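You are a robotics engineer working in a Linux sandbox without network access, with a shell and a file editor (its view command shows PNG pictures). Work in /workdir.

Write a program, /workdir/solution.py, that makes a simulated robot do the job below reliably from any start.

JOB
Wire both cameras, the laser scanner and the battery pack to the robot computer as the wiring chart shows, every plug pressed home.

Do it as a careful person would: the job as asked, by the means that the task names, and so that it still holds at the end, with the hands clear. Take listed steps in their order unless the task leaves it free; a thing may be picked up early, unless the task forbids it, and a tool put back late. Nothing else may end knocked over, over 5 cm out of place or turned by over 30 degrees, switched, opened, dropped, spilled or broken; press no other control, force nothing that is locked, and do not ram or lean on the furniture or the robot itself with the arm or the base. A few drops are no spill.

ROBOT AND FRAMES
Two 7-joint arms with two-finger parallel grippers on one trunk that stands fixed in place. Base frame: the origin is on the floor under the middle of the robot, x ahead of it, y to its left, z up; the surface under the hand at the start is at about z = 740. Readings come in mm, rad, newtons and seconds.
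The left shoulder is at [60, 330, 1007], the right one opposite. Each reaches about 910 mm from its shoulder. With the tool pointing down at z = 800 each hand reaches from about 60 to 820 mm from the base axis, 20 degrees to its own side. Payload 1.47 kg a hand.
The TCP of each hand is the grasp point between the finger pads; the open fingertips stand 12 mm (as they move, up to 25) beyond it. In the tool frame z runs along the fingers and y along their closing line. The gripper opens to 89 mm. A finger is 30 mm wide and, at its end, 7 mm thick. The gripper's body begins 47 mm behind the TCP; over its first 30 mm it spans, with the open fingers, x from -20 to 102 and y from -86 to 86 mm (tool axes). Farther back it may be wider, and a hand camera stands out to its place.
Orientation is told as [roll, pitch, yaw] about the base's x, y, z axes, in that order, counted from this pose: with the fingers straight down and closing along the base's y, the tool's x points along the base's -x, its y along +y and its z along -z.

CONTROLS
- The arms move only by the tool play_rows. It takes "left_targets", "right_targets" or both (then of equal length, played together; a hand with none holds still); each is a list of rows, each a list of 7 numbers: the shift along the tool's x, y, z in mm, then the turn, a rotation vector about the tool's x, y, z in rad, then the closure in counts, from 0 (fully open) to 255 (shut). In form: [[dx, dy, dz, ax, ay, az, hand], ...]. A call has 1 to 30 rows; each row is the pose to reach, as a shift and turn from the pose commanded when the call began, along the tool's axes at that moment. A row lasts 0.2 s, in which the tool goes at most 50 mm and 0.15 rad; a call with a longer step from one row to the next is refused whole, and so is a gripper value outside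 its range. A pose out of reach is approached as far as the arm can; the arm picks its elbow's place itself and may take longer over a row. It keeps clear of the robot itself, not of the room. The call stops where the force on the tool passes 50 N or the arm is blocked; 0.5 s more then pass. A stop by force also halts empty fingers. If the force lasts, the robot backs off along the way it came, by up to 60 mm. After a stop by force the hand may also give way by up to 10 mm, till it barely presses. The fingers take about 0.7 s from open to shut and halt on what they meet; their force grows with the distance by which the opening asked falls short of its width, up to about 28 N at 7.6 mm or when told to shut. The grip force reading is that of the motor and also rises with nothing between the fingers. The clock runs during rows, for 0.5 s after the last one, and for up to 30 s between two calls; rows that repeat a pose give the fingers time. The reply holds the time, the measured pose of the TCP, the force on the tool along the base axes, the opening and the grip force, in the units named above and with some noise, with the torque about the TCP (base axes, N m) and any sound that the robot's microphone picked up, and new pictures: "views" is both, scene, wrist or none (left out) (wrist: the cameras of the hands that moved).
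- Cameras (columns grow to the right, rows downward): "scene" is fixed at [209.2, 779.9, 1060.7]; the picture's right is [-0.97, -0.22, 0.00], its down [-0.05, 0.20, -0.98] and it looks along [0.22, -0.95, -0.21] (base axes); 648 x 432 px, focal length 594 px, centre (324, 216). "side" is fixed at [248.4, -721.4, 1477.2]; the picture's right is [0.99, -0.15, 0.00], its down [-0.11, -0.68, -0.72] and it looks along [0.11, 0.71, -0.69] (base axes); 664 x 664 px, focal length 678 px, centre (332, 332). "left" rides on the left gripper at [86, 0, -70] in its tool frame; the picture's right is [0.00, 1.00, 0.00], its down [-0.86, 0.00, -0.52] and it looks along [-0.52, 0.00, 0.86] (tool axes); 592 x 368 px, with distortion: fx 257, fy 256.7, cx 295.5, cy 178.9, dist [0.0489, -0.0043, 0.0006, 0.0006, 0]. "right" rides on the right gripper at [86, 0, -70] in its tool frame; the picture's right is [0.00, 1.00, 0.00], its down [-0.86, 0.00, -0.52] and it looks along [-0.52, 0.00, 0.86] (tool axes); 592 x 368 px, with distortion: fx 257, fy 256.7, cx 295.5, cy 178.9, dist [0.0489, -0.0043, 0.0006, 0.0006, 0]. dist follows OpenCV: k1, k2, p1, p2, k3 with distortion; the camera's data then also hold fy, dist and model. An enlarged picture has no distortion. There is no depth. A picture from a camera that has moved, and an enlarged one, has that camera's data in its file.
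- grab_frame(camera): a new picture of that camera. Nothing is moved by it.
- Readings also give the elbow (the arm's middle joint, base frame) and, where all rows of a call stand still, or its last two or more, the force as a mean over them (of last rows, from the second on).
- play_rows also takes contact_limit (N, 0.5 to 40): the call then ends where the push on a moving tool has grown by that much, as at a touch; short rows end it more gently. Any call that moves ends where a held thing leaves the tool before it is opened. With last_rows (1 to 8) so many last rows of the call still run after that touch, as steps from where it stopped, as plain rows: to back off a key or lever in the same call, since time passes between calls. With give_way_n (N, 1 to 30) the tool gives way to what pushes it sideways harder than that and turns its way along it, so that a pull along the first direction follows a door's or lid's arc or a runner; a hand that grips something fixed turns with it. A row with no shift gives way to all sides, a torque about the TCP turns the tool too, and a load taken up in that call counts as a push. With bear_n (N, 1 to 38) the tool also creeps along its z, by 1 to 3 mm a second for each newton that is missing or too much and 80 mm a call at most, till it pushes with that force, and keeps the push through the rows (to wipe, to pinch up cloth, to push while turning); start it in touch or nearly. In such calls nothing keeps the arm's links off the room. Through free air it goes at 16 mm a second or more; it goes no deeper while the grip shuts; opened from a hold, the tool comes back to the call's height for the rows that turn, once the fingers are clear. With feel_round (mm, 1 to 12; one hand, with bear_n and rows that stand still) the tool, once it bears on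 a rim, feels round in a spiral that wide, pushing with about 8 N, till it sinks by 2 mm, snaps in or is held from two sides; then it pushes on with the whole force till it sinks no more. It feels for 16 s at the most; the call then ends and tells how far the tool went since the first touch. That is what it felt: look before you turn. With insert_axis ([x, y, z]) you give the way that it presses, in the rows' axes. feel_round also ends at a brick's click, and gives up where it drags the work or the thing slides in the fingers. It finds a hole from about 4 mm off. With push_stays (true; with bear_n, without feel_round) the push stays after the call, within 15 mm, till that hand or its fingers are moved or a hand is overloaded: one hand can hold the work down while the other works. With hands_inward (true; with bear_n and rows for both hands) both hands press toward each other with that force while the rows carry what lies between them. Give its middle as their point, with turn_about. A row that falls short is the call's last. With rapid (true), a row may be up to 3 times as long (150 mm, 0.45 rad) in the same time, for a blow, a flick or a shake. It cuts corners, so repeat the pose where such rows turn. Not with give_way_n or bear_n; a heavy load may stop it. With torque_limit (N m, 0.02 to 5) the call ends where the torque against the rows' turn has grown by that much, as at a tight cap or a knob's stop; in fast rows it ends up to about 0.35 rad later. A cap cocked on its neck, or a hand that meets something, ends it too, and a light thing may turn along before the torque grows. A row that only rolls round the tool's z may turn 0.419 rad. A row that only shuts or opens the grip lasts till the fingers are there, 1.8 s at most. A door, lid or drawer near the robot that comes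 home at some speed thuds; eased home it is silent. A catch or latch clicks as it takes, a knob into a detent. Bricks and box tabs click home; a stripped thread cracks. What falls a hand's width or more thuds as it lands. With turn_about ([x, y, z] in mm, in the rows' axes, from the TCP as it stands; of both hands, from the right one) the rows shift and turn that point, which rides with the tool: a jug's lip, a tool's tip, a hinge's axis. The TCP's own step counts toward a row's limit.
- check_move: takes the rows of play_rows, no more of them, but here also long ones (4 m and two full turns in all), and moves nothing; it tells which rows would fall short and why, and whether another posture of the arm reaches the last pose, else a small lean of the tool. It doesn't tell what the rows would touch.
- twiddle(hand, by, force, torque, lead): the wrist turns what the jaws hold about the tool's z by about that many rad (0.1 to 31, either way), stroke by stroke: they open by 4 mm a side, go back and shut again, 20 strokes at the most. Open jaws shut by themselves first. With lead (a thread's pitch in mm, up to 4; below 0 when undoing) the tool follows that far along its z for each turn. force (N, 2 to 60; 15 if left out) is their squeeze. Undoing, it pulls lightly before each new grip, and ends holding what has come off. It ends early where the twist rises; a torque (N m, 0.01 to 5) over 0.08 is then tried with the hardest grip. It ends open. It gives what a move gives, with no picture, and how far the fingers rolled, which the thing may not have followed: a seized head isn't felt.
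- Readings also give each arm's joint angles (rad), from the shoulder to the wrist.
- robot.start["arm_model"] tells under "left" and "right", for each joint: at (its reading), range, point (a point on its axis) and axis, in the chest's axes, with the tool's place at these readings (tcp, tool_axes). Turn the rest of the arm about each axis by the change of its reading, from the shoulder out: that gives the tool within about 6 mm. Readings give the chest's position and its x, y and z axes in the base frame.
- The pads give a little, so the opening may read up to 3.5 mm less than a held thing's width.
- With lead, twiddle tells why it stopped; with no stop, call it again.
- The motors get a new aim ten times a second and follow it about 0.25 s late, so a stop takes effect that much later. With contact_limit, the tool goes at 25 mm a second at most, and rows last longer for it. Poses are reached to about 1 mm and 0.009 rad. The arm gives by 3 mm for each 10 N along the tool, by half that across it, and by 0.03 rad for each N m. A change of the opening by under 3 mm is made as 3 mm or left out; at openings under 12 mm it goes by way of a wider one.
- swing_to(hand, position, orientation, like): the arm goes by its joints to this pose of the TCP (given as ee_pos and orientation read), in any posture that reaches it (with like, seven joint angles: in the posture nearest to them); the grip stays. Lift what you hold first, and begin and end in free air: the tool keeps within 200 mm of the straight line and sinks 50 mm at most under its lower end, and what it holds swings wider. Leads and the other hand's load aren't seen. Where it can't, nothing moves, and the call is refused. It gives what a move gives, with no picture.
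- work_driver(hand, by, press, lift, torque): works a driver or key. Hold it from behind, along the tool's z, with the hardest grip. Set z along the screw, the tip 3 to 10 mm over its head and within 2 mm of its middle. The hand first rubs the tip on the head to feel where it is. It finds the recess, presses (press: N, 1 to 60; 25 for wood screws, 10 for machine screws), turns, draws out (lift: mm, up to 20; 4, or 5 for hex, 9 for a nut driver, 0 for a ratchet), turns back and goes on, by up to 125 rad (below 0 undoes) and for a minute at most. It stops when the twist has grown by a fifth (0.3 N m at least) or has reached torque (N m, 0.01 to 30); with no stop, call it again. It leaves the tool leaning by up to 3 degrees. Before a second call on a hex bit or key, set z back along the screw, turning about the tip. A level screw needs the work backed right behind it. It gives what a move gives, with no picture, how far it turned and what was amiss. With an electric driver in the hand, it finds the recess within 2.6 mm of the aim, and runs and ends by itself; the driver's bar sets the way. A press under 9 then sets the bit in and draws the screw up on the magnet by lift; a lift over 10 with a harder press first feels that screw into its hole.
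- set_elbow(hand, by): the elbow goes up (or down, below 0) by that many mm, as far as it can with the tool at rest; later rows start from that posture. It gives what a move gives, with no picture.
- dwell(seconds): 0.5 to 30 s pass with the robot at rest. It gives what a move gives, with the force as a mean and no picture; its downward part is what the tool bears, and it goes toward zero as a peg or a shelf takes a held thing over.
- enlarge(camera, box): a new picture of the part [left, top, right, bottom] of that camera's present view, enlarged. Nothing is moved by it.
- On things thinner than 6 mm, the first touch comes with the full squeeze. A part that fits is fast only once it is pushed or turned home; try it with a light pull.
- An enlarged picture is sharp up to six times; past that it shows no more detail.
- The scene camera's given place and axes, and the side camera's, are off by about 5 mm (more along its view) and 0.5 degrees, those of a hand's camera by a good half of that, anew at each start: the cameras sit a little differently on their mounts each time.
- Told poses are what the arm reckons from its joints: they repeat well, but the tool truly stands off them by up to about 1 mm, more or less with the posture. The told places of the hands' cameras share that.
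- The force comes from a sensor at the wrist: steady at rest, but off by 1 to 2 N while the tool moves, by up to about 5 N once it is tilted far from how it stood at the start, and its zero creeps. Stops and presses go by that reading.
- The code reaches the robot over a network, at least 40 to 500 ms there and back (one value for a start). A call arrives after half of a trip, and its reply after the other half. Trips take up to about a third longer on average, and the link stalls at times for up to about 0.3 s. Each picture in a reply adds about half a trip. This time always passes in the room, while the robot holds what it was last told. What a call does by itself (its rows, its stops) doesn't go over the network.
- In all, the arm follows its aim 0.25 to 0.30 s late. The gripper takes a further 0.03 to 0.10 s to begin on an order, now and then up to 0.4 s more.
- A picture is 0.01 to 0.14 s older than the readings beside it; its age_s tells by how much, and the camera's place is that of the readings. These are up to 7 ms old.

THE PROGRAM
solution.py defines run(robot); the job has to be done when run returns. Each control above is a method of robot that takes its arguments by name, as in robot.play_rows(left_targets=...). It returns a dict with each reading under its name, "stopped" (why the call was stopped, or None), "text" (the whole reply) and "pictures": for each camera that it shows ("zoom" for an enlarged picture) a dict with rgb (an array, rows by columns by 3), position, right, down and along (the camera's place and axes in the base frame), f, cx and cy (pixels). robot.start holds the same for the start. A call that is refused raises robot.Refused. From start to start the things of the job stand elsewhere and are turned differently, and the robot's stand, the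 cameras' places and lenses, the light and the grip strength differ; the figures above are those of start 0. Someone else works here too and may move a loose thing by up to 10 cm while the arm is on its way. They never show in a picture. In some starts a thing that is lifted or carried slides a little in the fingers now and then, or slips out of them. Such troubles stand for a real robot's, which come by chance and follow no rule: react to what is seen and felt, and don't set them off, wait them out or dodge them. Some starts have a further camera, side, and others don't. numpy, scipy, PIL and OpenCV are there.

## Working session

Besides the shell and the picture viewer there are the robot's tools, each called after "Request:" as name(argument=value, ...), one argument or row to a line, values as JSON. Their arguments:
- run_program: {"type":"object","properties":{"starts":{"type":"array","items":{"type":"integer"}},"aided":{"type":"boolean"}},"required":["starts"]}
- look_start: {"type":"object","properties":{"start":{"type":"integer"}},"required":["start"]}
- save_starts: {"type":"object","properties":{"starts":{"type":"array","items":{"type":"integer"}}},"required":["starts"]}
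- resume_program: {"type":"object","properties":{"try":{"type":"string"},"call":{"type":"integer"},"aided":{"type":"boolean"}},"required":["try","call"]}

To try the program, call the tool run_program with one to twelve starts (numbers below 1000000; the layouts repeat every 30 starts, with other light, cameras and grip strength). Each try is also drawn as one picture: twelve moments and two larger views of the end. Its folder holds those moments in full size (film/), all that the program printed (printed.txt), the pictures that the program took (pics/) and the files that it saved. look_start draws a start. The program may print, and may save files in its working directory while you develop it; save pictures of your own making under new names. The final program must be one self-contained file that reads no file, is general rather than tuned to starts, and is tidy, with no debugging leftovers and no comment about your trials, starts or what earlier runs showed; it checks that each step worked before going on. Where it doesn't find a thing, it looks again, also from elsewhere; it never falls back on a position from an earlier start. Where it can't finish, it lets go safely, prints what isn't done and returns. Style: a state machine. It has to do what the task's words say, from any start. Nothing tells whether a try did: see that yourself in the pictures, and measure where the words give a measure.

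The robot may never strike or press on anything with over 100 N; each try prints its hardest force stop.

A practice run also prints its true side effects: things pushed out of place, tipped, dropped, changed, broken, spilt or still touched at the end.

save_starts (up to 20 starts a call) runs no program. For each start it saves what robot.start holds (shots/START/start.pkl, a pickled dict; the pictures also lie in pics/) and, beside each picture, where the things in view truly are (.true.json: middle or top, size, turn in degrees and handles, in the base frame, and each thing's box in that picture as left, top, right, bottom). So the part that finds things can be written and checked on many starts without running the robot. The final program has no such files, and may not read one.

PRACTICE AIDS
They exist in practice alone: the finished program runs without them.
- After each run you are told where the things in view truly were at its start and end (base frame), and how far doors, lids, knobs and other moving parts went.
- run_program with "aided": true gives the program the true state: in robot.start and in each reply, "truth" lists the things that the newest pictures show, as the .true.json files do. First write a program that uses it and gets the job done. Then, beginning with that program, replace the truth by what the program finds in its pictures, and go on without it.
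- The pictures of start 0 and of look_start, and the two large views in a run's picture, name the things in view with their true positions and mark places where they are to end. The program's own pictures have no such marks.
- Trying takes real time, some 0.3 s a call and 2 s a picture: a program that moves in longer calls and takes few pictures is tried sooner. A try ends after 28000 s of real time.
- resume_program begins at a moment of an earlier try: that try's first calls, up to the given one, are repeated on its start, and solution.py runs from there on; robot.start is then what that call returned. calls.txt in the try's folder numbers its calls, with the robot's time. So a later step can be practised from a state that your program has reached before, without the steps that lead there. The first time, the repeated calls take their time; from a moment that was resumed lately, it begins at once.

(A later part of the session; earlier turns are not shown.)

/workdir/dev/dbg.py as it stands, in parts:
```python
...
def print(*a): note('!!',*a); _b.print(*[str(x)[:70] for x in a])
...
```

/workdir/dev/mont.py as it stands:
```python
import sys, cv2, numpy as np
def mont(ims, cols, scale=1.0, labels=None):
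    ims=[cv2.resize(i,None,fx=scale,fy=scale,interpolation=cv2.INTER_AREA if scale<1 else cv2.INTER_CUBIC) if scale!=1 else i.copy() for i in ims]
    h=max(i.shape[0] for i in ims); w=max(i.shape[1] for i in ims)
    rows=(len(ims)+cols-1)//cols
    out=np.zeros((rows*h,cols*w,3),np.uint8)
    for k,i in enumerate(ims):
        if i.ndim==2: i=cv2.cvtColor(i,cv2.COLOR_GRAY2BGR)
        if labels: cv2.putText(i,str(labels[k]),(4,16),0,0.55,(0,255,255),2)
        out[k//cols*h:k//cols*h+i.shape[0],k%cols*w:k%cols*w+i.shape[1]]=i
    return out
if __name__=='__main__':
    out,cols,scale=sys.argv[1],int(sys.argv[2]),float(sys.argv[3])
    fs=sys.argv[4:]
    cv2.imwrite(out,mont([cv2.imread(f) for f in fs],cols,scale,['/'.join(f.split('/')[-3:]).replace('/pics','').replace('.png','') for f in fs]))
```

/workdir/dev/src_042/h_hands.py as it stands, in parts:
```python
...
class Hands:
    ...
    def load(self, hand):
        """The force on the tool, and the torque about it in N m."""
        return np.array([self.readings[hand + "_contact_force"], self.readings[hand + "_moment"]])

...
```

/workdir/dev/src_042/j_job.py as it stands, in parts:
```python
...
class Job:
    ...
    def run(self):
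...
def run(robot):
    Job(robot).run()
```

Request:
run_program(
  starts=[174,175,176,177,178,179,180,181,182,183,184,215],
)

```text
start 174: the program ran to its end; ended at 584 s after 467 calls; force stops 0; side effects: none; picture: runs/044_start174/film.png
truly, at the start (base frame, mm): green lead middle [330.0, -64.0, 743.0]; green plug middle [324.0, 100.0, 746.0], turned -7.0 degrees; green plug middle [342.0, -229.0, 746.0], turned -4.0 degrees; red lead middle [375.0, -136.0, 744.0]; red plug middle [329.0, 1.0, 746.0], turned 25.0 degrees; red plug middle [399.0, -280.0, 746.0], turned 8.0 degrees; orange lead middle [335.0, -86.0, 744.0]; orange plug middle [381.0, 92.0, 745.0], turned -8.0 degrees; orange plug middle [289.0, -265.0, 745.0], turned -9.0 degrees; purple lead middle [249.0, -125.0, 743.0]; purple plug middle [233.0, 80.0, 745.0], turned 5.0 degrees; purple plug middle [266.0, -330.0, 745.0], turned 5.0 degrees; top deck middle [505.0, -470.0, 748.0], turned -88.0 degrees; battery middle [395.0, -430.0, 751.0], turned -86.0 degrees; wiring chart middle [713.0, -145.0, 873.0], turned -87.0 degrees; drive unit middle [287.0, -432.0, 771.0], turned -90.0 degrees
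truly, at the end (base frame, mm): green lead middle [480.0, -19.0, 880.0]; green plug middle [461.0, 50.0, 791.0], turned 89.0 degrees; green plug middle [475.0, -96.0, 801.0], turned -91.0 degrees; red lead middle [480.0, -174.0, 879.0]; red plug middle [474.0, -132.0, 803.0], turned 60.0 degrees; red plug middle [465.0, -206.0, 796.0], turned -125.0 degrees; orange lead middle [508.0, 24.0, 882.0]; orange plug middle [489.0, 127.0, 803.0], turned 90.0 degrees; orange plug middle [475.0, -60.0, 803.0], turned -91.0 degrees; purple lead middle [497.0, -161.0, 886.0]; purple plug middle [475.0, -24.0, 803.0], turned 90.0 degrees; purple plug middle [489.0, -283.0, 803.0], turned -88.0 degrees; drive unit middle [287.0, -432.0, 771.0], turned -90.0 degrees; battery middle [395.0, -430.0, 751.0], turned -86.0 degrees; drive unit middle [287.0, -518.0, 771.0], turned -90.0 degrees; motor board middle [395.0, -510.0, 751.0], turned -93.0 degrees
take: the fingers have too little of the red plug
fetch: the fingers did not shut on the purple lead
release: the left hand ended 11 mm short (None)
All eight plugs are home.

start 175: the program ran to its end; ended at 532 s after 422 calls; force stops 0; side effects: none; picture: runs/044_start175/film.png
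truly, at the start (base frame, mm): green lead middle [332.0, 100.0, 743.0]; green plug middle [330.0, 267.0, 746.0], turned 1.0 degrees; green plug middle [335.0, -68.0, 746.0], turned 1.0 degrees; red lead middle [384.0, 54.0, 743.0]; red plug middle [394.0, 200.0, 746.0], turned -5.0 degrees; red plug middle [371.0, -91.0, 746.0], turned -4.0 degrees; orange lead middle [284.0, 60.0, 743.0]; orange plug middle [273.0, 245.0, 745.0], turned 3.0 degrees; orange plug middle [293.0, -125.0, 745.0], turned 3.0 degrees; purple lead middle [213.0, -22.0, 743.0]; purple plug middle [214.0, 184.0, 745.0], turned 0.0 degrees; purple plug middle [213.0, -227.0, 745.0], turned 0.0 degrees; drive unit middle [288.0, -282.0, 771.0], turned -90.0 degrees; battery middle [395.0, -280.0, 751.0], turned -86.0 degrees; wiring chart middle [683.0, 4.0, 873.0], turned -87.0 degrees; drive unit middle [288.0, -368.0, 771.0], turned -90.0 degrees
truly, at the end (base frame, mm): green lead middle [489.0, 132.0, 876.0]; green plug middle [461.0, 200.0, 791.0], turned 91.0 degrees; green plug middle [475.0, 54.0, 800.0], turned -90.0 degrees; red lead middle [469.0, -24.0, 878.0]; red plug middle [465.0, -56.0, 796.0], turned 91.0 degrees; red plug middle [475.0, 18.0, 802.0], turned -90.0 degrees; orange lead middle [493.0, 196.0, 889.0]; orange plug middle [488.0, 277.0, 803.0], turned 88.0 degrees; orange plug middle [475.0, 90.0, 802.0], turned -89.0 degrees; purple lead middle [501.0, 0.0, 884.0]; purple plug middle [475.0, 126.0, 803.0], turned 87.0 degrees; purple plug middle [489.0, -133.0, 803.0], turned -88.0 degrees; drive unit middle [288.0, -282.0, 771.0], turned -90.0 degrees; battery middle [395.0, -280.0, 751.0], turned -86.0 degrees; drive unit middle [288.0, -368.0, 771.0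], turned -90.0 degrees; motor board middle [395.0, -360.0, 751.0], turned -93.0 degrees
All eight plugs are home.

start 176: the program ran to its end; ended at 490 s after 415 calls; force stops 0; side effects: none; picture: runs/044_start176/film.png
truly, at the start (base frame, mm): green lead middle [397.0, -76.0, 743.0]; green plug middle [377.0, 91.0, 746.0], turned 8.0 degrees; green plug middle [424.0, -241.0, 746.0], turned 13.0 degrees; red lead middle [427.0, 0.0, 743.0]; red plug middle [428.0, 146.0, 746.0], turned -1.0 degrees; red plug middle [427.0, -145.0, 746.0], turned 2.0 degrees; orange lead middle [336.0, -65.0, 743.0]; orange plug middle [328.0, 120.0, 745.0], turned 2.0 degrees; orange plug middle [343.0, -250.0, 745.0], turned 2.0 degrees; purple lead middle [293.0, -13.0, 743.0]; purple plug middle [297.0, 193.0, 745.0], turned -1.0 degrees; purple plug middle [289.0, -218.0, 745.0], turned -1.0 degrees; drive unit middle [338.0, -382.0, 771.0], turned -90.0 degrees; battery middle [445.0, -380.0, 751.0], turned -86.0 degrees; top deck middle [555.0, -420.0, 748.0], turned -88.0 degrees; motor board middle [445.0, -460.0, 751.0], turned -93.0 degrees
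truly, at the end (base frame, mm): green lead middle [533.0, 29.0, 879.0]; green plug middle [511.0, 100.0, 791.0], turned 89.0 degrees; green plug middle [525.0, -46.0, 801.0], turned -89.0 degrees; red lead middle [515.0, -132.0, 876.0]; red plug middle [515.0, -156.0, 796.0], turned 150.0 degrees; red plug middle [525.0, -83.0, 803.0], turned -89.0 degrees; orange lead middle [524.0, 89.0, 831.0]; orange plug middle [539.0, 177.0, 802.0], turned 91.0 degrees; orange plug middle [525.0, -10.0, 803.0], turned -91.0 degrees; purple lead middle [548.0, -111.0, 884.0]; purple plug middle [525.0, 26.0, 803.0], turned 92.0 degrees; purple plug middle [539.0, -233.0, 803.0], turned -91.0 degrees; drive unit middle [338.0, -382.0, 771.0], turned -90.0 degrees; battery middle [445.0, -380.0, 751.0], turned -86.0 degrees; drive unit middle [338.0, -468.0, 771.0], turned -90.0 degrees; motor board middle [445.0, -460.0, 751.0], turned -93.0 degrees
All eight plugs are home.

start 177: the program ran to its end; ended at 481 s after 397 calls; force stops 0; side effects: none; picture: runs/044_start177/film.png
truly, at the start (base frame, mm): green lead middle [496.0, 98.0, 743.0]; green plug middle [508.0, 265.0, 746.0], turned 1.0 degrees; green plug middle [459.0, -64.0, 746.0], turned -17.0 degrees; red lead middle [552.0, 134.0, 743.0]; red plug middle [559.0, 279.0, 746.0], turned -3.0 degrees; red plug middle [544.0, -12.0, 746.0], turned -3.0 degrees; orange lead middle [455.0, 48.0, 743.0]; orange plug middle [405.0, 227.0, 745.0], turned 16.0 degrees; orange plug middle [507.0, -130.0, 745.0], turned 17.0 degrees; purple lead middle [394.0, 141.0, 743.0]; purple plug middle [379.0, 346.0, 745.0], turned 4.0 degrees; purple plug middle [410.0, -64.0, 745.0], turned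 4.0 degrees; drive unit middle [438.0, -232.0, 771.0], turned -90.0 degrees; battery middle [545.0, -230.0, 751.0], turned -86.0 degrees; drive unit middle [438.0, -318.0, 771.0], turned -90.0 degrees; motor board middle [545.0, -310.0, 751.0], turned -93.0 degrees
truly, at the end (base frame, mm): green lead middle [631.0, 180.0, 880.0]; green plug middle [611.0, 250.0, 791.0], turned 91.0 degrees; green plug middle [625.0, 104.0, 801.0], turned -90.0 degrees; red lead middle [622.0, 19.0, 876.0]; red plug middle [615.0, -6.0, 796.0], turned 92.0 degrees; red plug middle [625.0, 68.0, 802.0], turned -90.0 degrees; orange lead middle [629.0, 233.0, 832.0]; orange plug middle [638.0, 327.0, 803.0], turned 91.0 degrees; orange plug middle [625.0, 140.0, 803.0], turned -89.0 degrees; purple lead middle [643.0, 38.0, 886.0]; purple plug middle [625.0, 176.0, 803.0], turned 90.0 degrees; purple plug middle [639.0, -83.0, 803.0], turned -89.0 degrees; drive unit middle [438.0, -232.0, 771.0], turned -90.0 degrees; battery middle [545.0, -230.0, 751.0], turned -86.0 degrees; drive unit middle [438.0, -318.0, 771.0], turned -90.0 degrees; motor board middle [545.0, -310.0, 751.0], turned -93.0 degrees
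All eight plugs are home.

start 178: the program ran to its end; ended at 579 s after 415 calls; force stops 0; side effects: none; picture: runs/044_start178/film.png
truly, at the start (base frame, mm): green lead middle [364.0, 52.0, 744.0]; green plug middle [380.0, 219.0, 746.0], turned -5.0 degrees; green plug middle [327.0, -109.0, 746.0], turned -21.0 degrees; red lead middle [442.0, 108.0, 743.0]; red plug middle [451.0, 254.0, 746.0], turned -4.0 degrees; red plug middle [431.0, -37.0, 746.0], turned -4.0 degrees; orange lead middle [344.0, -6.0, 743.0]; orange plug middle [311.0, 176.0, 745.0], turned 9.0 degrees; orange plug middle [374.0, -189.0, 745.0], turned 5.0 degrees; purple lead middle [280.0, 52.0, 743.0]; purple plug middle [267.0, 258.0, 745.0], turned 4.0 degrees; purple plug middle [293.0, -153.0, 745.0], turned 4.0 degrees; battery middle [445.0, -280.0, 751.0], turned -86.0 degrees; drive unit middle [338.0, -282.0, 771.0], turned -90.0 degrees; wiring chart middle [751.0, -67.0, 873.0], turned -91.0 degrees; top deck middle [555.0, -320.0, 748.0], turned -88.0 degrees
truly, at the end (base frame, mm): green lead middle [532.0, 130.0, 880.0]; green plug middle [511.0, 200.0, 791.0], turned 93.0 degrees; green plug middle [525.0, 54.0, 801.0], turned -90.0 degrees; red lead middle [520.0, -34.0, 876.0]; red plug middle [515.0, -56.0, 796.0], turned 147.0 degrees; red plug middle [525.0, 17.0, 803.0], turned -93.0 degrees; orange lead middle [536.0, 195.0, 890.0]; orange plug middle [539.0, 277.0, 802.0], turned 91.0 degrees; orange plug middle [525.0, 90.0, 803.0], turned -91.0 degrees; purple lead middle [542.0, -13.0, 886.0]; purple plug middle [525.0, 126.0, 803.0], turned 91.0 degrees; purple plug middle [539.0, -133.0, 802.0], turned -90.0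 degrees; drive unit middle [338.0, -282.0, 771.0], turned -90.0 degrees; battery middle [445.0, -280.0, 751.0], turned -86.0 degrees; drive unit middle [338.0, -368.0, 771.0], turned -90.0 degrees; motor board middle [445.0, -360.0, 751.0], turned -93.0 degrees
All eight plugs are home.

start 179: the program ran to its end; ended at 451 s after 383 calls; force stops 0; side effects: none; picture: runs/044_start179/film.png
truly, at the start (base frame, mm): green lead middle [444.0, 80.0, 743.0]; green plug middle [469.0, 246.0, 746.0], turned -9.0 degrees; green plug middle [419.0, -85.0, 746.0], turned -9.0 degrees; red lead middle [471.0, -18.0, 743.0]; red plug middle [472.0, 128.0, 746.0], turned -1.0 degrees; red plug middle [469.0, -163.0, 746.0], turned -1.0 degrees; orange lead middle [376.0, -66.0, 743.0]; orange plug middle [409.0, 116.0, 745.0], turned -9.0 degrees; orange plug middle [343.0, -248.0, 745.0], turned -9.0 degrees; purple lead middle [368.0, -50.0, 744.0]; purple plug middle [324.0, 149.0, 745.0], turned 6.0 degrees; purple plug middle [424.0, -247.0, 745.0], turned 11.0 degrees; drive unit middle [388.0, -332.0, 771.0], turned -90.0 degrees; battery middle [495.0, -330.0, 751.0], turned -86.0 degrees; drive unit middle [388.0, -418.0, 771.0], turned -90.0 degrees; wiring chart middle [823.0, 48.0, 873.0], turned -80.0 degrees
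truly, at the end (base frame, mm): green lead middle [595.0, 82.0, 872.0]; green plug middle [561.0, 150.0, 790.0], turned 89.0 degrees; green plug middle [575.0, 4.0, 801.0], turned -92.0 degrees; red lead middle [576.0, -78.0, 879.0]; red plug middle [575.0, -32.0, 802.0], turned 57.0 degrees; red plug middle [565.0, -106.0, 796.0], turned -88.0 degrees; orange lead middle [593.0, 131.0, 891.0]; orange plug middle [589.0, 227.0, 803.0], turned 89.0 degrees; orange plug middle [575.0, 40.0, 802.0], turned -88.0 degrees; purple lead middle [617.0, -50.0, 873.0]; purple plug middle [576.0, 76.0, 803.0], turned 90.0 degrees; purple plug middle [589.0, -183.0, 803.0], turned -89.0 degrees; drive unit middle [388.0, -332.0, 771.0], turned -90.0 degrees; battery middle [495.0, -330.0, 751.0], turned -86.0 degrees; drive unit middle [388.0, -418.0, 771.0], turned -90.0 degrees; motor board middle [495.0, -410.0, 751.0], turned -93.0 degrees
All eight plugs are home.

start 180: the program ran to its end; ended at 522 s after 425 calls; force stops 0; side effects: none; picture: runs/044_start180/film.png
truly, at the start (base frame, mm): green lead middle [336.0, 16.0, 743.0]; green plug middle [338.0, 183.0, 746.0], turned -1.0 degrees; green plug middle [334.0, -152.0, 746.0], turned -1.0 degrees; red lead middle [385.0, -99.0, 743.0]; red plug middle [379.0, 46.0, 746.0], turned 2.0 degrees; red plug middle [389.0, -245.0, 746.0], turned 2.0 degrees; orange lead middle [314.0, -126.0, 743.0]; orange plug middle [317.0, 59.0, 745.0], turned -8.0 degrees; orange plug middle [342.0, -308.0, 745.0], turned 12.0 degrees; purple lead middle [259.0, -62.0, 743.0]; purple plug middle [260.0, 143.0, 745.0], turned 0.0 degrees; purple plug middle [259.0, -267.0, 745.0], turned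 0.0 degrees; wiring chart middle [751.0, 5.0, 873.0], turned -87.0 degrees; drive unit middle [287.0, -382.0, 771.0], turned -90.0 degrees; battery middle [395.0, -380.0, 751.0], turned -86.0 degrees; drive unit middle [287.0, -468.0, 771.0], turned -90.0 degrees
truly, at the end (base frame, mm): green lead middle [485.0, 30.0, 878.0]; green plug middle [461.0, 100.0, 791.0], turned 90.0 degrees; green plug middle [475.0, -46.0, 801.0], turned -90.0 degrees; red lead middle [476.0, -128.0, 879.0]; red plug middle [475.0, -82.0, 802.0], turned 90.0 degrees; red plug middle [465.0, -156.0, 796.0], turned -128.0 degrees; orange lead middle [496.0, 80.0, 890.0]; orange plug middle [489.0, 177.0, 803.0], turned 89.0 degrees; orange plug middle [475.0, -10.0, 803.0], turned -89.0 degrees; purple lead middle [496.0, -107.0, 887.0]; purple plug middle [475.0, 26.0, 803.0], turned 91.0 degrees; purple plug middle [489.0, -233.0, 803.0], turned -90.0 degrees; drive unit middle [287.0, -382.0, 771.0], turned -90.0 degrees; battery middle [395.0, -380.0, 751.0], turned -86.0 degrees; drive unit middle [287.0, -468.0, 771.0], turned -90.0 degrees; motor board middle [395.0, -460.0, 751.0], turned -93.0 degrees
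All eight plugs are home.

start 181: the program ran to its end; ended at 755 s after 508 calls; force stops 0; side effects: none; picture: runs/044_start181/film.png
truly, at the start (base frame, mm): green lead middle [345.0, 72.0, 743.0]; green plug middle [341.0, 240.0, 746.0], turned 1.0 degrees; green plug middle [349.0, -95.0, 746.0], turned 1.0 degrees; red lead middle [395.0, 95.0, 743.0]; red plug middle [390.0, 241.0, 746.0], turned 1.0 degrees; red plug middle [397.0, -50.0, 746.0], turned 1.0 degrees; orange lead middle [284.0, 107.0, 743.0]; orange plug middle [295.0, 292.0, 745.0], turned -4.0 degrees; orange plug middle [272.0, -78.0, 745.0], turned -4.0 degrees; purple lead middle [236.0, 133.0, 743.0]; purple plug middle [236.0, 338.0, 745.0], turned 0.0 degrees; purple plug middle [236.0, -73.0, 745.0], turned 0.0 degrees; battery middle [395.0, -230.0, 751.0], turned -86.0 degrees; wiring chart middle [729.0, 137.0, 873.0], turned -98.0 degrees; drive unit middle [287.0, -232.0, 771.0], turned -90.0 degrees; top deck middle [505.0, -270.0, 748.0], turned -88.0 degrees
truly, at the end (base frame, mm): green lead middle [483.0, 180.0, 879.0]; green plug middle [461.0, 250.0, 791.0], turned 90.0 degrees; green plug middle [475.0, 104.0, 801.0], turned -90.0 degrees; red lead middle [469.0, 33.0, 877.0]; red plug middle [465.0, -6.0, 796.0], turned 58.0 degrees; red plug middle [474.0, 68.0, 802.0], turned -89.0 degrees; orange lead middle [487.0, 248.0, 887.0]; orange plug middle [489.0, 327.0, 803.0], turned 90.0 degrees; orange plug middle [475.0, 140.0, 803.0], turned -89.0 degrees; purple lead middle [489.0, 37.0, 886.0]; purple plug middle [475.0, 176.0, 803.0], turned 90.0 degrees; purple plug middle [489.0, -83.0, 803.0], turned -90.0 degrees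; drive unit middle [287.0, -232.0, 771.0], turned -90.0 degrees; battery middle [395.0, -230.0, 751.0], turned -86.0 degrees; drive unit middle [287.0, -318.0, 771.0], turned -90.0 degrees; motor board middle [395.0, -310.0, 751.0], turned -93.0 degrees
All eight plugs are home.

start 182: the program ran to its end; ended at 1346 s after 1167 calls; force stops 0; side effects: none; picture: runs/044_start182/film.png
truly, at the start (base frame, mm): green lead middle [326.0, 33.0, 743.0]; green plug middle [304.0, 199.0, 746.0], turned 7.0 degrees; green plug middle [347.0, -133.0, 746.0], turned 7.0 degrees; red lead middle [377.0, -79.0, 743.0]; red plug middle [347.0, 64.0, 746.0], turned 12.0 degrees; red plug middle [407.0, -221.0, 746.0], turned 12.0 degrees; orange lead middle [311.0, -84.0, 743.0]; orange plug middle [268.0, 97.0, 745.0], turned 13.0 degrees; orange plug middle [354.0, -264.0, 745.0], turned 13.0 degrees; purple lead middle [242.0, 50.0, 743.0]; purple plug middle [260.0, 254.0, 745.0], turned -5.0 degrees; purple plug middle [224.0, -155.0, 745.0], turned -5.0 degrees; drive unit middle [288.0, -332.0, 771.0], turned -90.0 degrees; battery middle [395.0, -330.0, 751.0], turned -86.0 degrees; drive unit middle [288.0, -418.0, 771.0], turned -90.0 degrees; motor board middle [395.0, -410.0, 751.0], turned -93.0 degrees
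truly, at the end (base frame, mm): green lead middle [449.0, 102.0, 815.0]; green plug middle [475.0, 4.0, 801.0], turned -90.0 degrees; green plug middle [461.0, 150.0, 791.0], turned 91.0 degrees; red lead middle [484.0, -60.0, 876.0]; red plug middle [475.0, -32.0, 802.0], turned 153.0 degrees; red plug middle [465.0, -106.0, 796.0], turned -119.0 degrees; orange lead middle [484.0, 152.0, 837.0]; orange plug middle [475.0, 41.0, 803.0], turned -89.0 degrees; orange plug middle [489.0, 227.0, 803.0], turned 92.0 degrees; purple lead middle [491.0, -61.0, 887.0]; purple plug middle [475.0, 76.0, 804.0], turned 92.0 degrees; purple plug middle [489.0, -183.0, 803.0], turned -89.0 degrees; drive unit middle [288.0, -332.0, 771.0], turned -90.0 degrees; battery middle [395.0, -330.0, 751.0], turned -86.0 degrees; motor board middle [395.0, -410.0, 751.0], turned -93.0 degrees; top deck middle [505.0, -370.0, 748.0], turned -88.0 degrees
press: the orange plug is not in the hand
inspect: the plug in CAM B is not home
carry: the left arm finds no way
carry: the left arm finds no way
inspect: the plug in LASER is not home
inspect: the plug in NET is not home
carry: the left arm finds no way
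All eight plugs are home.

start 183: the program ran to its end; ended at 500 s after 432 calls; force stops 0; side effects: none; picture: runs/044_start183/film.png
truly, at the start (base frame, mm): green lead middle [367.0, -39.0, 743.0]; green plug middle [366.0, 128.0, 746.0], turned -1.0 degrees; green plug middle [380.0, -206.0, 746.0], turned 6.0 degrees; red lead middle [375.0, -135.0, 743.0]; red plug middle [376.0, 11.0, 746.0], turned 0.0 degrees; red plug middle [377.0, -280.0, 746.0], turned 4.0 degrees; orange lead middle [279.0, -166.0, 743.0]; orange plug middle [275.0, 18.0, 745.0], turned -9.0 degrees; orange plug middle [302.0, -349.0, 745.0], turned 0.0 degrees; purple lead middle [293.0, -69.0, 743.0]; purple plug middle [293.0, 136.0, 745.0], turned -1.0 degrees; purple plug middle [268.0, -269.0, 745.0], turned -21.0 degrees; battery middle [395.0, -430.0, 751.0], turned -86.0 degrees; top deck middle [505.0, -470.0, 748.0], turned -88.0 degrees; motor board middle [395.0, -510.0, 751.0], turned -93.0 degrees; drive unit middle [287.0, -432.0, 771.0], turned -90.0 degrees
truly, at the end (base frame, mm): green lead middle [494.0, -34.0, 870.0]; green plug middle [461.0, 50.0, 791.0], turned 91.0 degrees; green plug middle [475.0, -96.0, 801.0], turned -90.0 degrees; red lead middle [490.0, -179.0, 874.0]; red plug middle [475.0, -132.0, 802.0], turned 90.0 degrees; red plug middle [465.0, -206.0, 796.0], turned -123.0 degrees; orange lead middle [512.0, 39.0, 879.0]; orange plug middle [489.0, 127.0, 803.0], turned 90.0 degrees; orange plug middle [475.0, -60.0, 803.0], turned -89.0 degrees; purple lead middle [490.0, -172.0, 875.0]; purple plug middle [475.0, -24.0, 803.0], turned 90.0 degrees; purple plug middle [489.0, -283.0, 803.0],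 turned -92.0 degrees; drive unit middle [287.0, -432.0, 771.0], turned -90.0 degrees; battery middle [395.0, -430.0, 751.0], turned -86.0 degrees; drive unit middle [287.0, -518.0, 771.0], turned -90.0 degrees; motor board middle [395.0, -510.0, 751.0], turned -93.0 degrees
carry: the left arm finds no way
All eight plugs are home.

start 184: the program ran to its end; ended at 735 s after 442 calls; force stops 0; side effects: none; picture: runs/044_start184/film.png
truly, at the start (base frame, mm): green lead middle [512.0, 75.0, 743.0]; green plug middle [490.0, 241.0, 746.0], turned 8.0 degrees; green plug middle [533.0, -91.0, 746.0], turned 8.0 degrees; red lead middle [550.0, 123.0, 743.0]; red plug middle [548.0, 269.0, 746.0], turned 0.0 degrees; red plug middle [550.0, -23.0, 746.0], turned 0.0 degrees; orange lead middle [431.0, 81.0, 743.0]; orange plug middle [425.0, 266.0, 745.0], turned 2.0 degrees; orange plug middle [436.0, -105.0, 745.0], turned 2.0 degrees; purple lead middle [383.0, 16.0, 743.0]; purple plug middle [378.0, 222.0, 745.0], turned 1.0 degrees; purple plug middle [388.0, -189.0, 745.0], turned 1.0 degrees; drive unit middle [438.0, -282.0, 771.0], turned -90.0 degrees; battery middle [545.0, -280.0, 751.0], turned -86.0 degrees; drive unit middle [438.0, -368.0, 771.0], turned -90.0 degrees; motor board middle [545.0, -360.0, 751.0], turned -93.0 degrees
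truly, at the end (base frame, mm): green lead middle [632.0, 130.0, 880.0]; green plug middle [611.0, 200.0, 791.0], turned 90.0 degrees; green plug middle [625.0, 54.0, 801.0], turned -91.0 degrees; red lead middle [619.0, -27.0, 877.0]; red plug middle [615.0, -55.0, 796.0], turned 130.0 degrees; red plug middle [625.0, 18.0, 802.0], turned -91.0 degrees; orange lead middle [635.0, 192.0, 848.0]; orange plug middle [639.0, 277.0, 803.0], turned 88.0 degrees; orange plug middle [624.0, 90.0, 803.0], turned -92.0 degrees; purple lead middle [617.0, -2.0, 829.0]; purple plug middle [625.0, 126.0, 803.0], turned 92.0 degrees; purple plug middle [639.0, -133.0, 803.0], turned -89.0 degrees; drive unit middle [438.0, -282.0, 771.0], turned -90.0 degrees; battery middle [545.0, -280.0, 751.0], turned -86.0 degrees; drive unit middle [438.0, -368.0, 771.0], turned -90.0 degrees; motor board middle [545.0, -360.0, 751.0], turned -93.0 degrees
carry: the left arm finds no way
carry: the left arm finds no way
All eight plugs are home.

start 215: the program ran to its end; ended at 790 s after 643 calls; force stops 0; side effects: none; picture: runs/044_start215/film.png
truly, at the start (base frame, mm): green lead middle [476.0, 90.0, 743.0]; green plug middle [471.0, 258.0, 746.0], turned 2.0 degrees; green plug middle [481.0, -77.0, 746.0], turned 2.0 degrees; red lead middle [511.0, 140.0, 743.0]; red plug middle [518.0, 285.0, 746.0], turned 1.0 degrees; red plug middle [507.0, -4.0, 746.0], turned 6.0 degrees; orange lead middle [500.0, -16.0, 743.0]; orange plug middle [492.0, 168.0, 746.0], turned 4.0 degrees; orange plug middle [513.0, -200.0, 745.0], turned 3.0 degrees; purple lead middle [388.0, 40.0, 743.0]; purple plug middle [385.0, 245.0, 745.0], turned 1.0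 degrees; purple plug middle [391.0, -165.0, 745.0], turned 1.0 degrees; drive unit middle [438.0, -282.0, 771.0], turned -90.0 degrees; drive unit middle [438.0, -368.0, 771.0], turned -90.0 degrees; battery middle [545.0, -280.0, 751.0], turned -86.0 degrees; motor board middle [545.0, -360.0, 751.0], turned -93.0 degrees
truly, at the end (base frame, mm): green lead middle [635.0, 130.0, 879.0]; green plug middle [611.0, 200.0, 791.0], turned 90.0 degrees; green plug middle [625.0, 54.0, 801.0], turned -90.0 degrees; red lead middle [628.0, -28.0, 876.0]; red plug middle [615.0, -56.0, 796.0], turned 94.0 degrees; red plug middle [625.0, 18.0, 802.0], turned -92.0 degrees; orange lead middle [631.0, 160.0, 843.0]; orange plug middle [625.0, 90.0, 803.0], turned 89.0 degrees; orange plug middle [639.0, 277.0, 802.0], turned 90.0 degrees; purple lead middle [639.0, 1.0, 890.0]; purple plug middle [625.0, 126.0, 803.0], turned 89.0 degrees; purple plug middle [639.0, -133.0, 803.0], turned -90.0 degrees; drive unit middle [438.0, -282.0, 771.0], turned -90.0 degrees; battery middle [545.0, -280.0, 751.0], turned -86.0 degrees; drive unit middle [438.0, -368.0, 771.0], turned -90.0 degrees; motor board middle [545.0, -360.0, 751.0], turned -93.0 degrees
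align: the fingers have too little of the orange plug
All eight plugs are home.
```

```bash
cd /workdir && grep -l "finds no way" runs/*/printed.txt | wc -l; grep -c "finds no way" runs/0[34]*/printed.txt | grep -v ':0'; ls runs/044_start182/pics/*.png | tail -24; cat runs/044_start182/pics/$(ls runs/044_start182/pics | grep json | tail -1); ls runs/044_start182/film; grep -n "class Lead" -A48 src/f_plug.py | head -90
```

```text
25
runs/035_start125/printed.txt:1
runs/036_start109/printed.txt:1
runs/037_start117/printed.txt:1
runs/037_start119/printed.txt:1
runs/037_start120/printed.txt:1
runs/037_start123/printed.txt:1
runs/038_start131/printed.txt:1
runs/038_start134/printed.txt:1
runs/039_start147/printed.txt:1
runs/040_start132/printed.txt:1
runs/044_start182/printed.txt:3
runs/044_start183/printed.txt:1
runs/044_start184/printed.txt:2
runs/044_start182/pics/880_zoom.png
runs/044_start182/pics/889_zoom.png
runs/044_start182/pics/898_zoom.png
runs/044_start182/pics/915_zoom.png
runs/044_start182/pics/917_zoom.png
runs/044_start182/pics/918_zoom.png
runs/044_start182/pics/919_zoom.png
runs/044_start182/pics/926_zoom.png
runs/044_start182/pics/927_zoom.png
runs/044_start182/pics/928_zoom.png
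runs/044_start182/pics/929_zoom.png
runs/044_start182/pics/954_zoom.png
runs/044_start182/pics/956_zoom.png
runs/044_start182/pics/957_zoom.png
runs/044_start182/pics/958_zoom.png
runs/044_start182/pics/965_zoom.png
runs/044_start182/pics/966_zoom.png
runs/044_start182/pics/967_zoom.png
runs/044_start182/pics/968_zoom.png
runs/044_start182/pics/975_zoom.png
runs/044_start182/pics/977_zoom.png
runs/044_start182/pics/982_zoom.png
runs/044_start182/pics/990_zoom.png
runs/044_start182/pics/999_zoom.png
{"position": [245.8, 361.3, 1129.7], "right": [-0.0003, 0.7815, -0.6239], "down": [0.9403, 0.2125, 0.2658], "along": [0.3403, -0.5867, -0.7349], "f": 365.7, "cx": 242.0, "cy": 231.8, "age_s": 0.115}00_0s.png
01_46s.png
02_81s.png
03_133s.png
04_209s.png
05_326s.png
06_453s.png
07_621s.png
08_766s.png
09_946s.png
10_1109s.png
11_1346s.png
22:class Lead:
23-    """One lead: its colour, the shape of its two plugs and the sockets that it joins."""
24-
25-    def __init__(self, name, port, device, length, hue, tint, body, rounding, tip):
26-        self.name, self.port, self.device, self.length = name, port, device, length
27-        self.sockets = (port, device)
28-        self.hue, self.tint = hue, np.array(tint, np.float32)
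29-        self.half = np.array(body) / 2
30-        self.rounding = rounding
31-        self.keyless = SOCKETS[port][1] == "barrel"
32-        self.depth = tip[0]
33-        self.nose = np.array([self.half[0] + self.depth, 0, 0])
34-        self.body = rounded_box(np.zeros(3), self.half, rounding)
35-        self.tip = rounded_box(self.nose - [self.depth / 2, 0, 0], np.array(tip) / 2, 0.5)
36-        self.boot = cone(-self.half[0], 3.85, -self.half[0] - 10, 2.7)
37-        self.stub = cone(-self.half[0] - 9, CORD_RADIUS, -self.half[0] - 18, CORD_RADIUS)
38-
39-    def layers(self, view):
40-        """The picture's mask of this colour, and how strongly each pixel is tinted with it."""
41-        if self.name not in view.colours:
42-            rgb = cv2.GaussianBlur(view.rgb.astype(np.float32), (0, 0), 0.7)
43-            hue, saturation, value = cv2.split(cv2.cvtColor(rgb, cv2.COLOR_RGB2HSV))
44-            mask = np.abs((hue - self.hue[0] + 180) % 360 - 180) < self.hue[1]
45-            mask &= (saturation > 0.36) & (saturation * value > 9)
46-            view.colours[self.name] = mask.astype(np.float32), (rgb @ self.tint) * 200 / (value + 100)
47-        return view.colours[self.name]
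48-
49-
50-LEADS = (
51-    Lead("red", "12 V", "BATT", 245, (356, 13), (1, -1, 0), (27.5, 11.6, 11.6), 3.8, (10, 5.5, 5.5)),
52-    Lead("green", "NET", "LASER", 285, (135, 22), (0, 1, -1), (28, 17, 12), 1.6, (13, 12, 8)),
53-    Lead("orange", "CAM B", "LEFT", 325, (23, 13), (1, 0, -1), (28, 17, 10), 1.6, (9, 12, 4.5)),
54-    Lead("purple", "CAM A", "RIGHT", 365, (264, 20), (0, -1, 1), (28, 17, 10), 1.6, (9, 12, 4.5)),
55-)
56-THICK = 4.2  # more than a cord's or a boot's radius, less than a plug's
57-NUDGES = np.diag([0.1, 0.1, 0.1, 0.005, 0.005, 0.005])
58-
59-
60-def hull(view, points):
61-    """The points that make the outline of a convex part, in order, and their pixels."""
62-    pixels = view.project(points)
63-    order = cv2.convexHull(pixels.astype(np.float32), returnPoints=False)[:, 0]
64-    return points[order], pixels[order]
65-
66-
67-def within(polygon, pixels, margin):
68-    edges = np.roll(polygon, -1, 0) - polygon
69-    normals = unit(edges[:, ::-1] * [1, -1] + 1e-12)
70-    return (((pixels[:, None] - polygon) * normals).sum(2) < margin).all(1)
```

View /workdir/runs/044_start182/film.png

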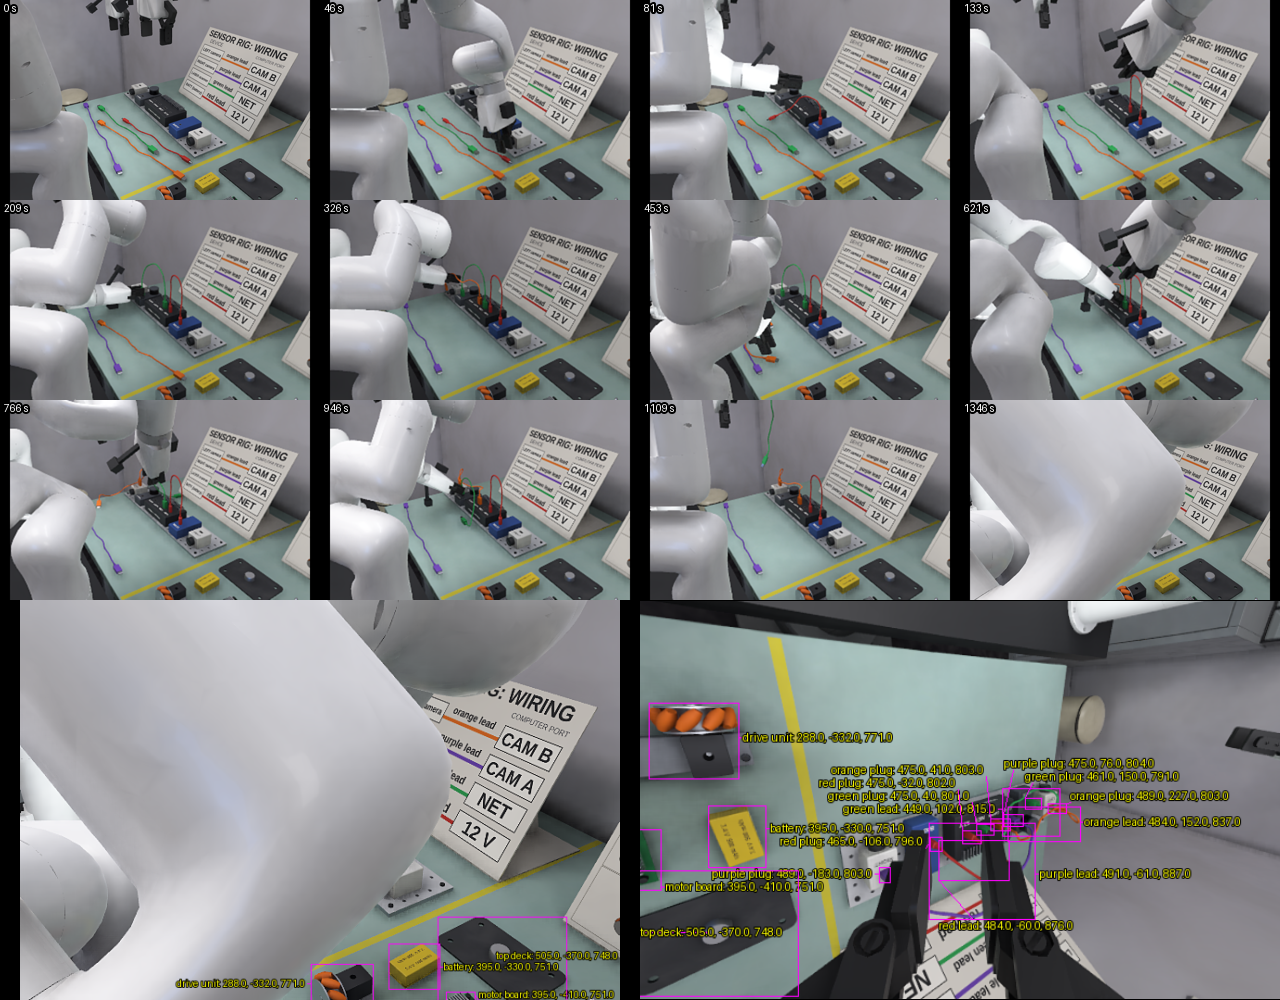

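```bash
cd /workdir && ls runs/044_start182/pics | grep png | sort -n | tail -42 | tr '\n' ' '; echo; tail -95 runs/044_start182/calls.txt | awk '{printf "%s:%s ", $1, substr($4,1,2)}'; echo; python - <<'E'
import glob,subprocess
fs=sorted(glob.glob('runs/044_start182/pics/*_zoom.png'),key=lambda f:int(f.split('/')[-1].split('_')[0]))[-18:]
subprocess.run(['python','dev/mont.py','/tmp/m1.png','4','0.6',*fs])
E
```

```text
1182_zoom.png 1183_zoom.png 1184_zoom.png 1185_zoom.png 1186_zoom.png 1187_zoom.png 1191_zoom.png 1192_zoom.png 1193_zoom.png 1194_zoom.png 1195_zoom.png 1196_zoom.png 1197_zoom.png 1198_zoom.png 1199_zoom.png 1200_zoom.png 1201_zoom.png 1202_zoom.png 1203_zoom.png 1204_zoom.png 1205_zoom.png 1206_zoom.png 1207_zoom.png 1208_zoom.png 1212_zoom.png 1213_zoom.png 1214_zoom.png 1215_zoom.png 1216_zoom.png 1217_zoom.png 1218_zoom.png 1219_zoom.png 1220_zoom.png 1221_zoom.png 1222_zoom.png 1223_zoom.png 1224_zoom.png 1225_zoom.png 1226_zoom.png 1227_zoom.png 1228_zoom.png 1229_zoom.png 
1073:pl 1074:en 1075:pl 1076:pl 1077:pl 1078:pl 1079:en 1080:sw 1081:sw 1082:sw 1083:pl 1084:en 1085:pl 1086:en 1087:pl 1088:pl 1089:pl 1090:pl 1091:pl 1092:pl 1093:pl 1094:pl 1095:pl 1096:pl 1097:pl 1098:pl 1099:sw 1100:sw 1101:sw 1102:sw 1103:sw 1104:sw 1105:dw 1106:en 1107:en 1108:en 1109:en 1110:en 1111:en 1112:en 1113:en 1114:en 1115:en 1116:en 1117:en 1118:en 1119:en 1120:en 1121:en 1122:en 1123:en 1124:sw 1125:sw 1126:dw 1127:en 1128:en 1129:en 1130:en 1131:en 1132:en 1133:en 1134:en 1135:en 1136:en 1137:en 1138:en 1139:en 1140:en 1141:en 1142:en 1143:en 1144:en 1145:sw 1146:sw 1147:dw 1148:en 1149:en 1150:en 1151:en 1152:en 1153:en 1154:en 1155:en 1156:en 1157:en 1158:en 1159:en 1160:en 1161:en 1162:en 1163:en 1164:en 1165:en 1166:sw 1167:sw 
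```

View /tmp/m1.png

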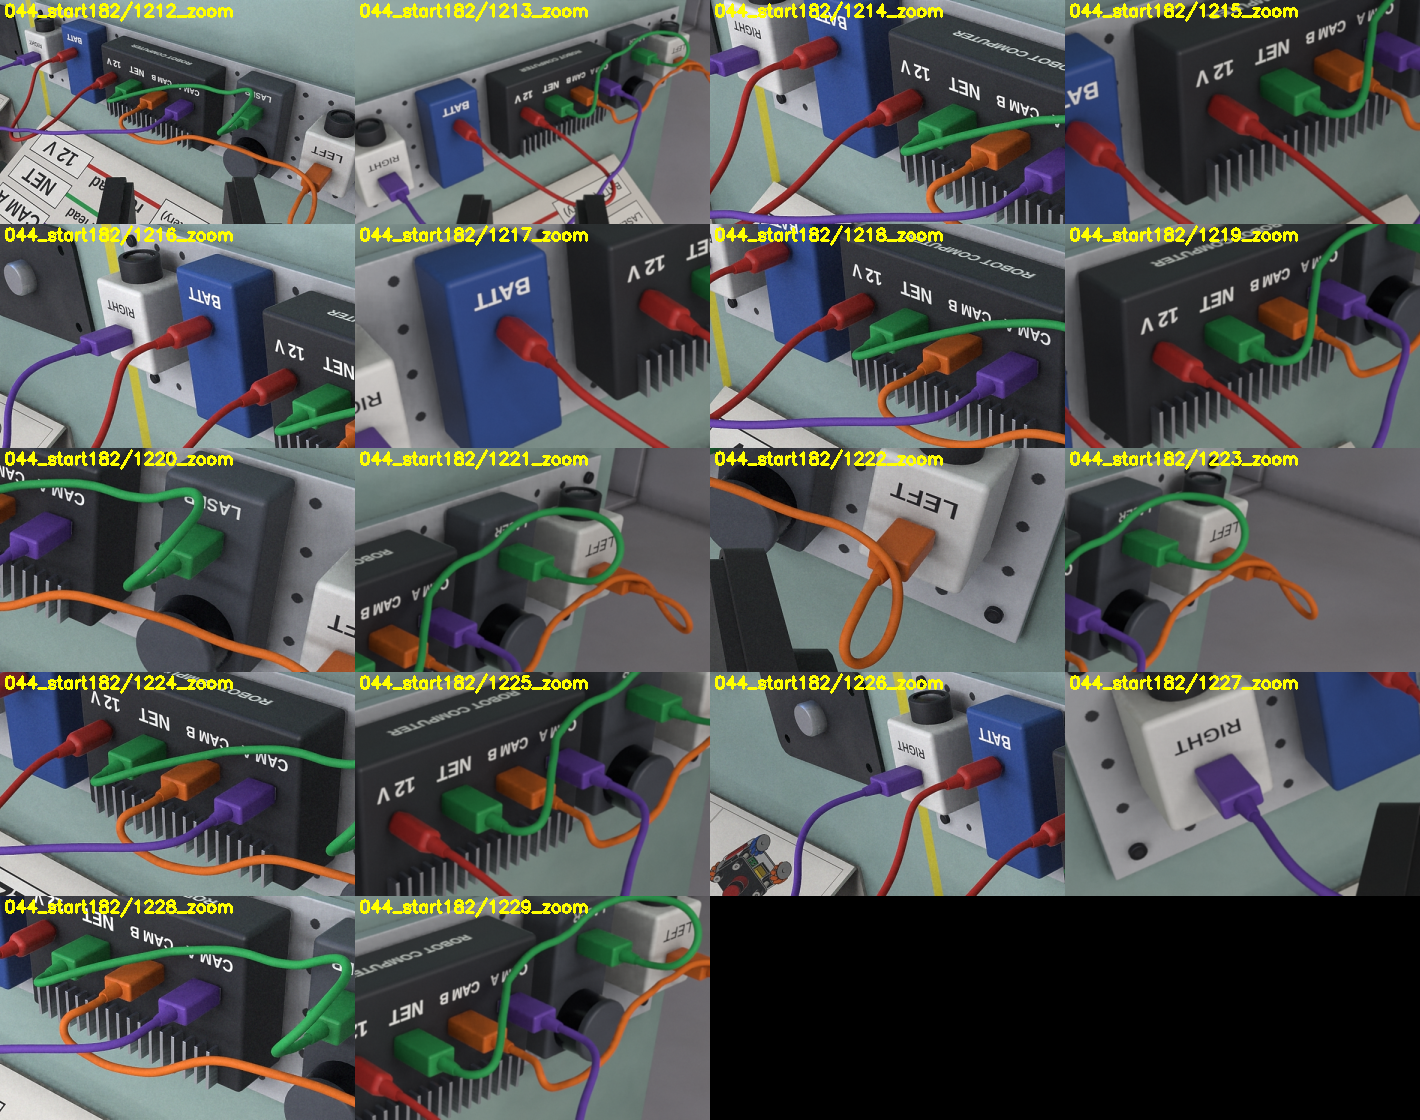

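```bash
cd /workdir && python - <<'E'
import json,glob
f=sorted(glob.glob('shots/*/pics/*left*.true.json'))[0]
d=json.load(open(f)); print(str(d)[:900])
E
sed -n 118,140p dev/dbg.py; cat dev/guard.py; grep -n "class Entry" -B2 -A40 src/g_plan.py; grep -n "^def entries" -A32 src/g_plan.py; grep -n "^def seated" -A8 src/f_plug.py
```

```text
{'time_s': 0.0, 'things': [{'name': 'green lead', 'centre': [336.0, 16.0, 743.0], 'corners': [[338.0, 160.0, 746.0], [334.0, -128.0, 746.0], [334.0, -128.0, 746.0], [338.0, 160.0, 746.0]], 'top_z': 746.0, 'box': [128, 53, 319, 67]}, {'name': 'green plug', 'centre': [338.0, 184.0, 746.0], 'size': [17.0, 12.0, 51.0], 'yaw': -1.0, 'tilt': 90, 'foot_top_z': [740.0, 752.0], 'box': [319, 55, 353, 69]}, {'name': 'green plug', 'centre': [334.0, -151.0, 746.0], 'size': [17.0, 12.0, 51.0], 'yaw': -1.0, 'tilt': 90, 'foot_top_z': [740.0, 752.0], 'box': [91, 50, 130, 65]}, {'name': 'red lead', 'centre': [385.0, -99.0, 743.0], 'corners': [[380.0, 25.0, 746.0], [388.0, -223.0, 746.0], [388.0, -223.0, 746.0], [380.0, 25.0, 746.0]], 'top_z': 746.0, 'box': [78, 86, 233, 100]}, {'name': 'red plug', 'centre': [379.0, 46.0, 746.0], 'size': [12.0, 12.0, 48.0], 'yaw': 2.0, 'tilt': 90, 'foot_top_z': [740.0, 752
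    _J.append(Job(robot))
    try: _J[0].run()
    except Exception:
        import traceback; note(traceback.format_exc()); _b.print(traceback.format_exc()[-300:])


# ---------------------------------------------------------------- DEV GUARD
import time as _time, pickle as _pickle
class OutOfBudget(BaseException):
    pass
class Guard:
    def __init__(s, robot, calls=400, secs=900):
        s._r=robot; s._n=0; s._calls=calls; s._secs=secs; s._t=_time.time(); s.start=robot.start; s.Refused=robot.Refused; s.spent={}
    def __getattr__(s,name):
        f=getattr(s._r,name)
        def call(**kw):
            s._n+=1
            if s._n>s._calls or _time.time()-s._t>s._secs: raise OutOfBudget()
            t=_time.time()
            try: return f(**kw)
            finally:
                e=s.spent.setdefault(name,[0,0]); e[0]+=1; e[1]=round(e[1]+_time.time()-t,1)
        return call
def run(robot):
    g=Guard(robot,*BUDGET)

    try: main(g)
    except OutOfBudget: print('OUT OF BUDGET')
    note('real',round(_time.time()-g._t),'cpu',round(_time.process_time()),g.spent)
163-
164-@dataclass
165:class Entry:
166-    """One way to hold a plug over its socket."""
167-    heading: float
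168-    tool: Pose  # with the plug home
169-    cost: float
170-
171-    def away(self):
172-        return -unit(self.tool.R[:, 2] * [1, 1, 0])
173-
174-    def path(self):
175-        """Places of the tool: on the way in, over the socket, with the plug home, and drawn away."""
176-        return self.tool.p + np.array([[45, 50], [0, 45], [0, 0], [50, 20], [60, 130]]) @ [self.away(), EZ]
177-
178-
179-def entries(lead, held, socket, ground):
180-    """The ways to bring a plug, held so in the tool's frame, home into a socket."""
181-    found = []
182-    for heading in np.arange(0, 2 * np.pi, np.pi / (6 if lead.keyless else 1)):
183-        entry = Entry(heading, seated(lead, socket, heading) * held.inverse(), 0)
184-        path = entry.path() + 4 * EZ
185-        way = np.vstack([np.linspace(a, b, 5) for a, b in zip(path, path[1:])])
186-        room = ground.clearance(way, entry.tool.R, span(lead, held.R, EY) + 4).min()
187-        if room > 0 and entry.away()[0] < 0.6:
188-            entry.cost = short(room, 5, 3) + 2 * (1 + entry.away()[0]) ** 2 + ground.crowding(way, entry.tool.R)
189-            found.append(entry)
190-    return sorted(found, key=lambda entry: entry.cost)[:5]
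191-
192-
193-def fit_for(lead, plug, options, socket, ground):
194-    """Of the grasps, the best of each style with which the plug can go into a socket."""
195-    found = []
196-    for grasp in options:
197-        if sum(other.style == grasp.style for other in found) < 2 and grasp.cost < options[0].cost + 25:
198-            onward = entries(lead, squared(lead, grasp.tool.inverse() * plug), socket, ground)[:3]
199-            found += [replace(grasp, onward=onward)] if onward else []
200-    return found
201-
202-
203-@dataclass
204-class Rest:
205-    """One way to lay down what is held."""
179:def entries(lead, held, socket, ground):
180-    """The ways to bring a plug, held so in the tool's frame, home into a socket."""
181-    found = []
182-    for heading in np.arange(0, 2 * np.pi, np.pi / (6 if lead.keyless else 1)):
183-        entry = Entry(heading, seated(lead, socket, heading) * held.inverse(), 0)
184-        path = entry.path() + 4 * EZ
185-        way = np.vstack([np.linspace(a, b, 5) for a, b in zip(path, path[1:])])
186-        room = ground.clearance(way, entry.tool.R, span(lead, held.R, EY) + 4).min()
187-        if room > 0 and entry.away()[0] < 0.6:
188-            entry.cost = short(room, 5, 3) + 2 * (1 + entry.away()[0]) ** 2 + ground.crowding(way, entry.tool.R)
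189-            found.append(entry)
190-    return sorted(found, key=lambda entry: entry.cost)[:5]
191-
192-
193-def fit_for(lead, plug, options, socket, ground):
194-    """Of the grasps, the best of each style with which the plug can go into a socket."""
195-    found = []
196-    for grasp in options:
197-        if sum(other.style == grasp.style for other in found) < 2 and grasp.cost < options[0].cost + 25:
198-            onward = entries(lead, squared(lead, grasp.tool.inverse() * plug), socket, ground)[:3]
199-            found += [replace(grasp, onward=onward)] if onward else []
200-    return found
201-
202-
203-@dataclass
204-class Rest:
205-    """One way to lay down what is held."""
206-    tool: Pose
207-    cost: float = 0.0
208-    slant: tuple = (0, 0, 30)  # from there to where the hand begins to sink
209-
210-    def path(self):
211-        top = self.tool.p + self.slant
319:def seated(lead, socket, heading=0.0):
320-    """The pose of a plug that is home in the socket at that place."""
321-    return Pose(socket + lead.half[0] * EZ, turn(heading * EZ) @ [[0, 0, -1], [0, -1, 0], [-1, 0, 0]])
322-
323-
324-def fills(views, lead, socket):
325-    """Whether any of the views shows something as thick as a plug, in the lead's colour, over the socket."""
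326-    column = socket + np.arange(10, 25)[:, None] * EZ
327-    return girths(views, [girth_map(view, lead) for view in views], column).max() > 0.8 * THICK
```

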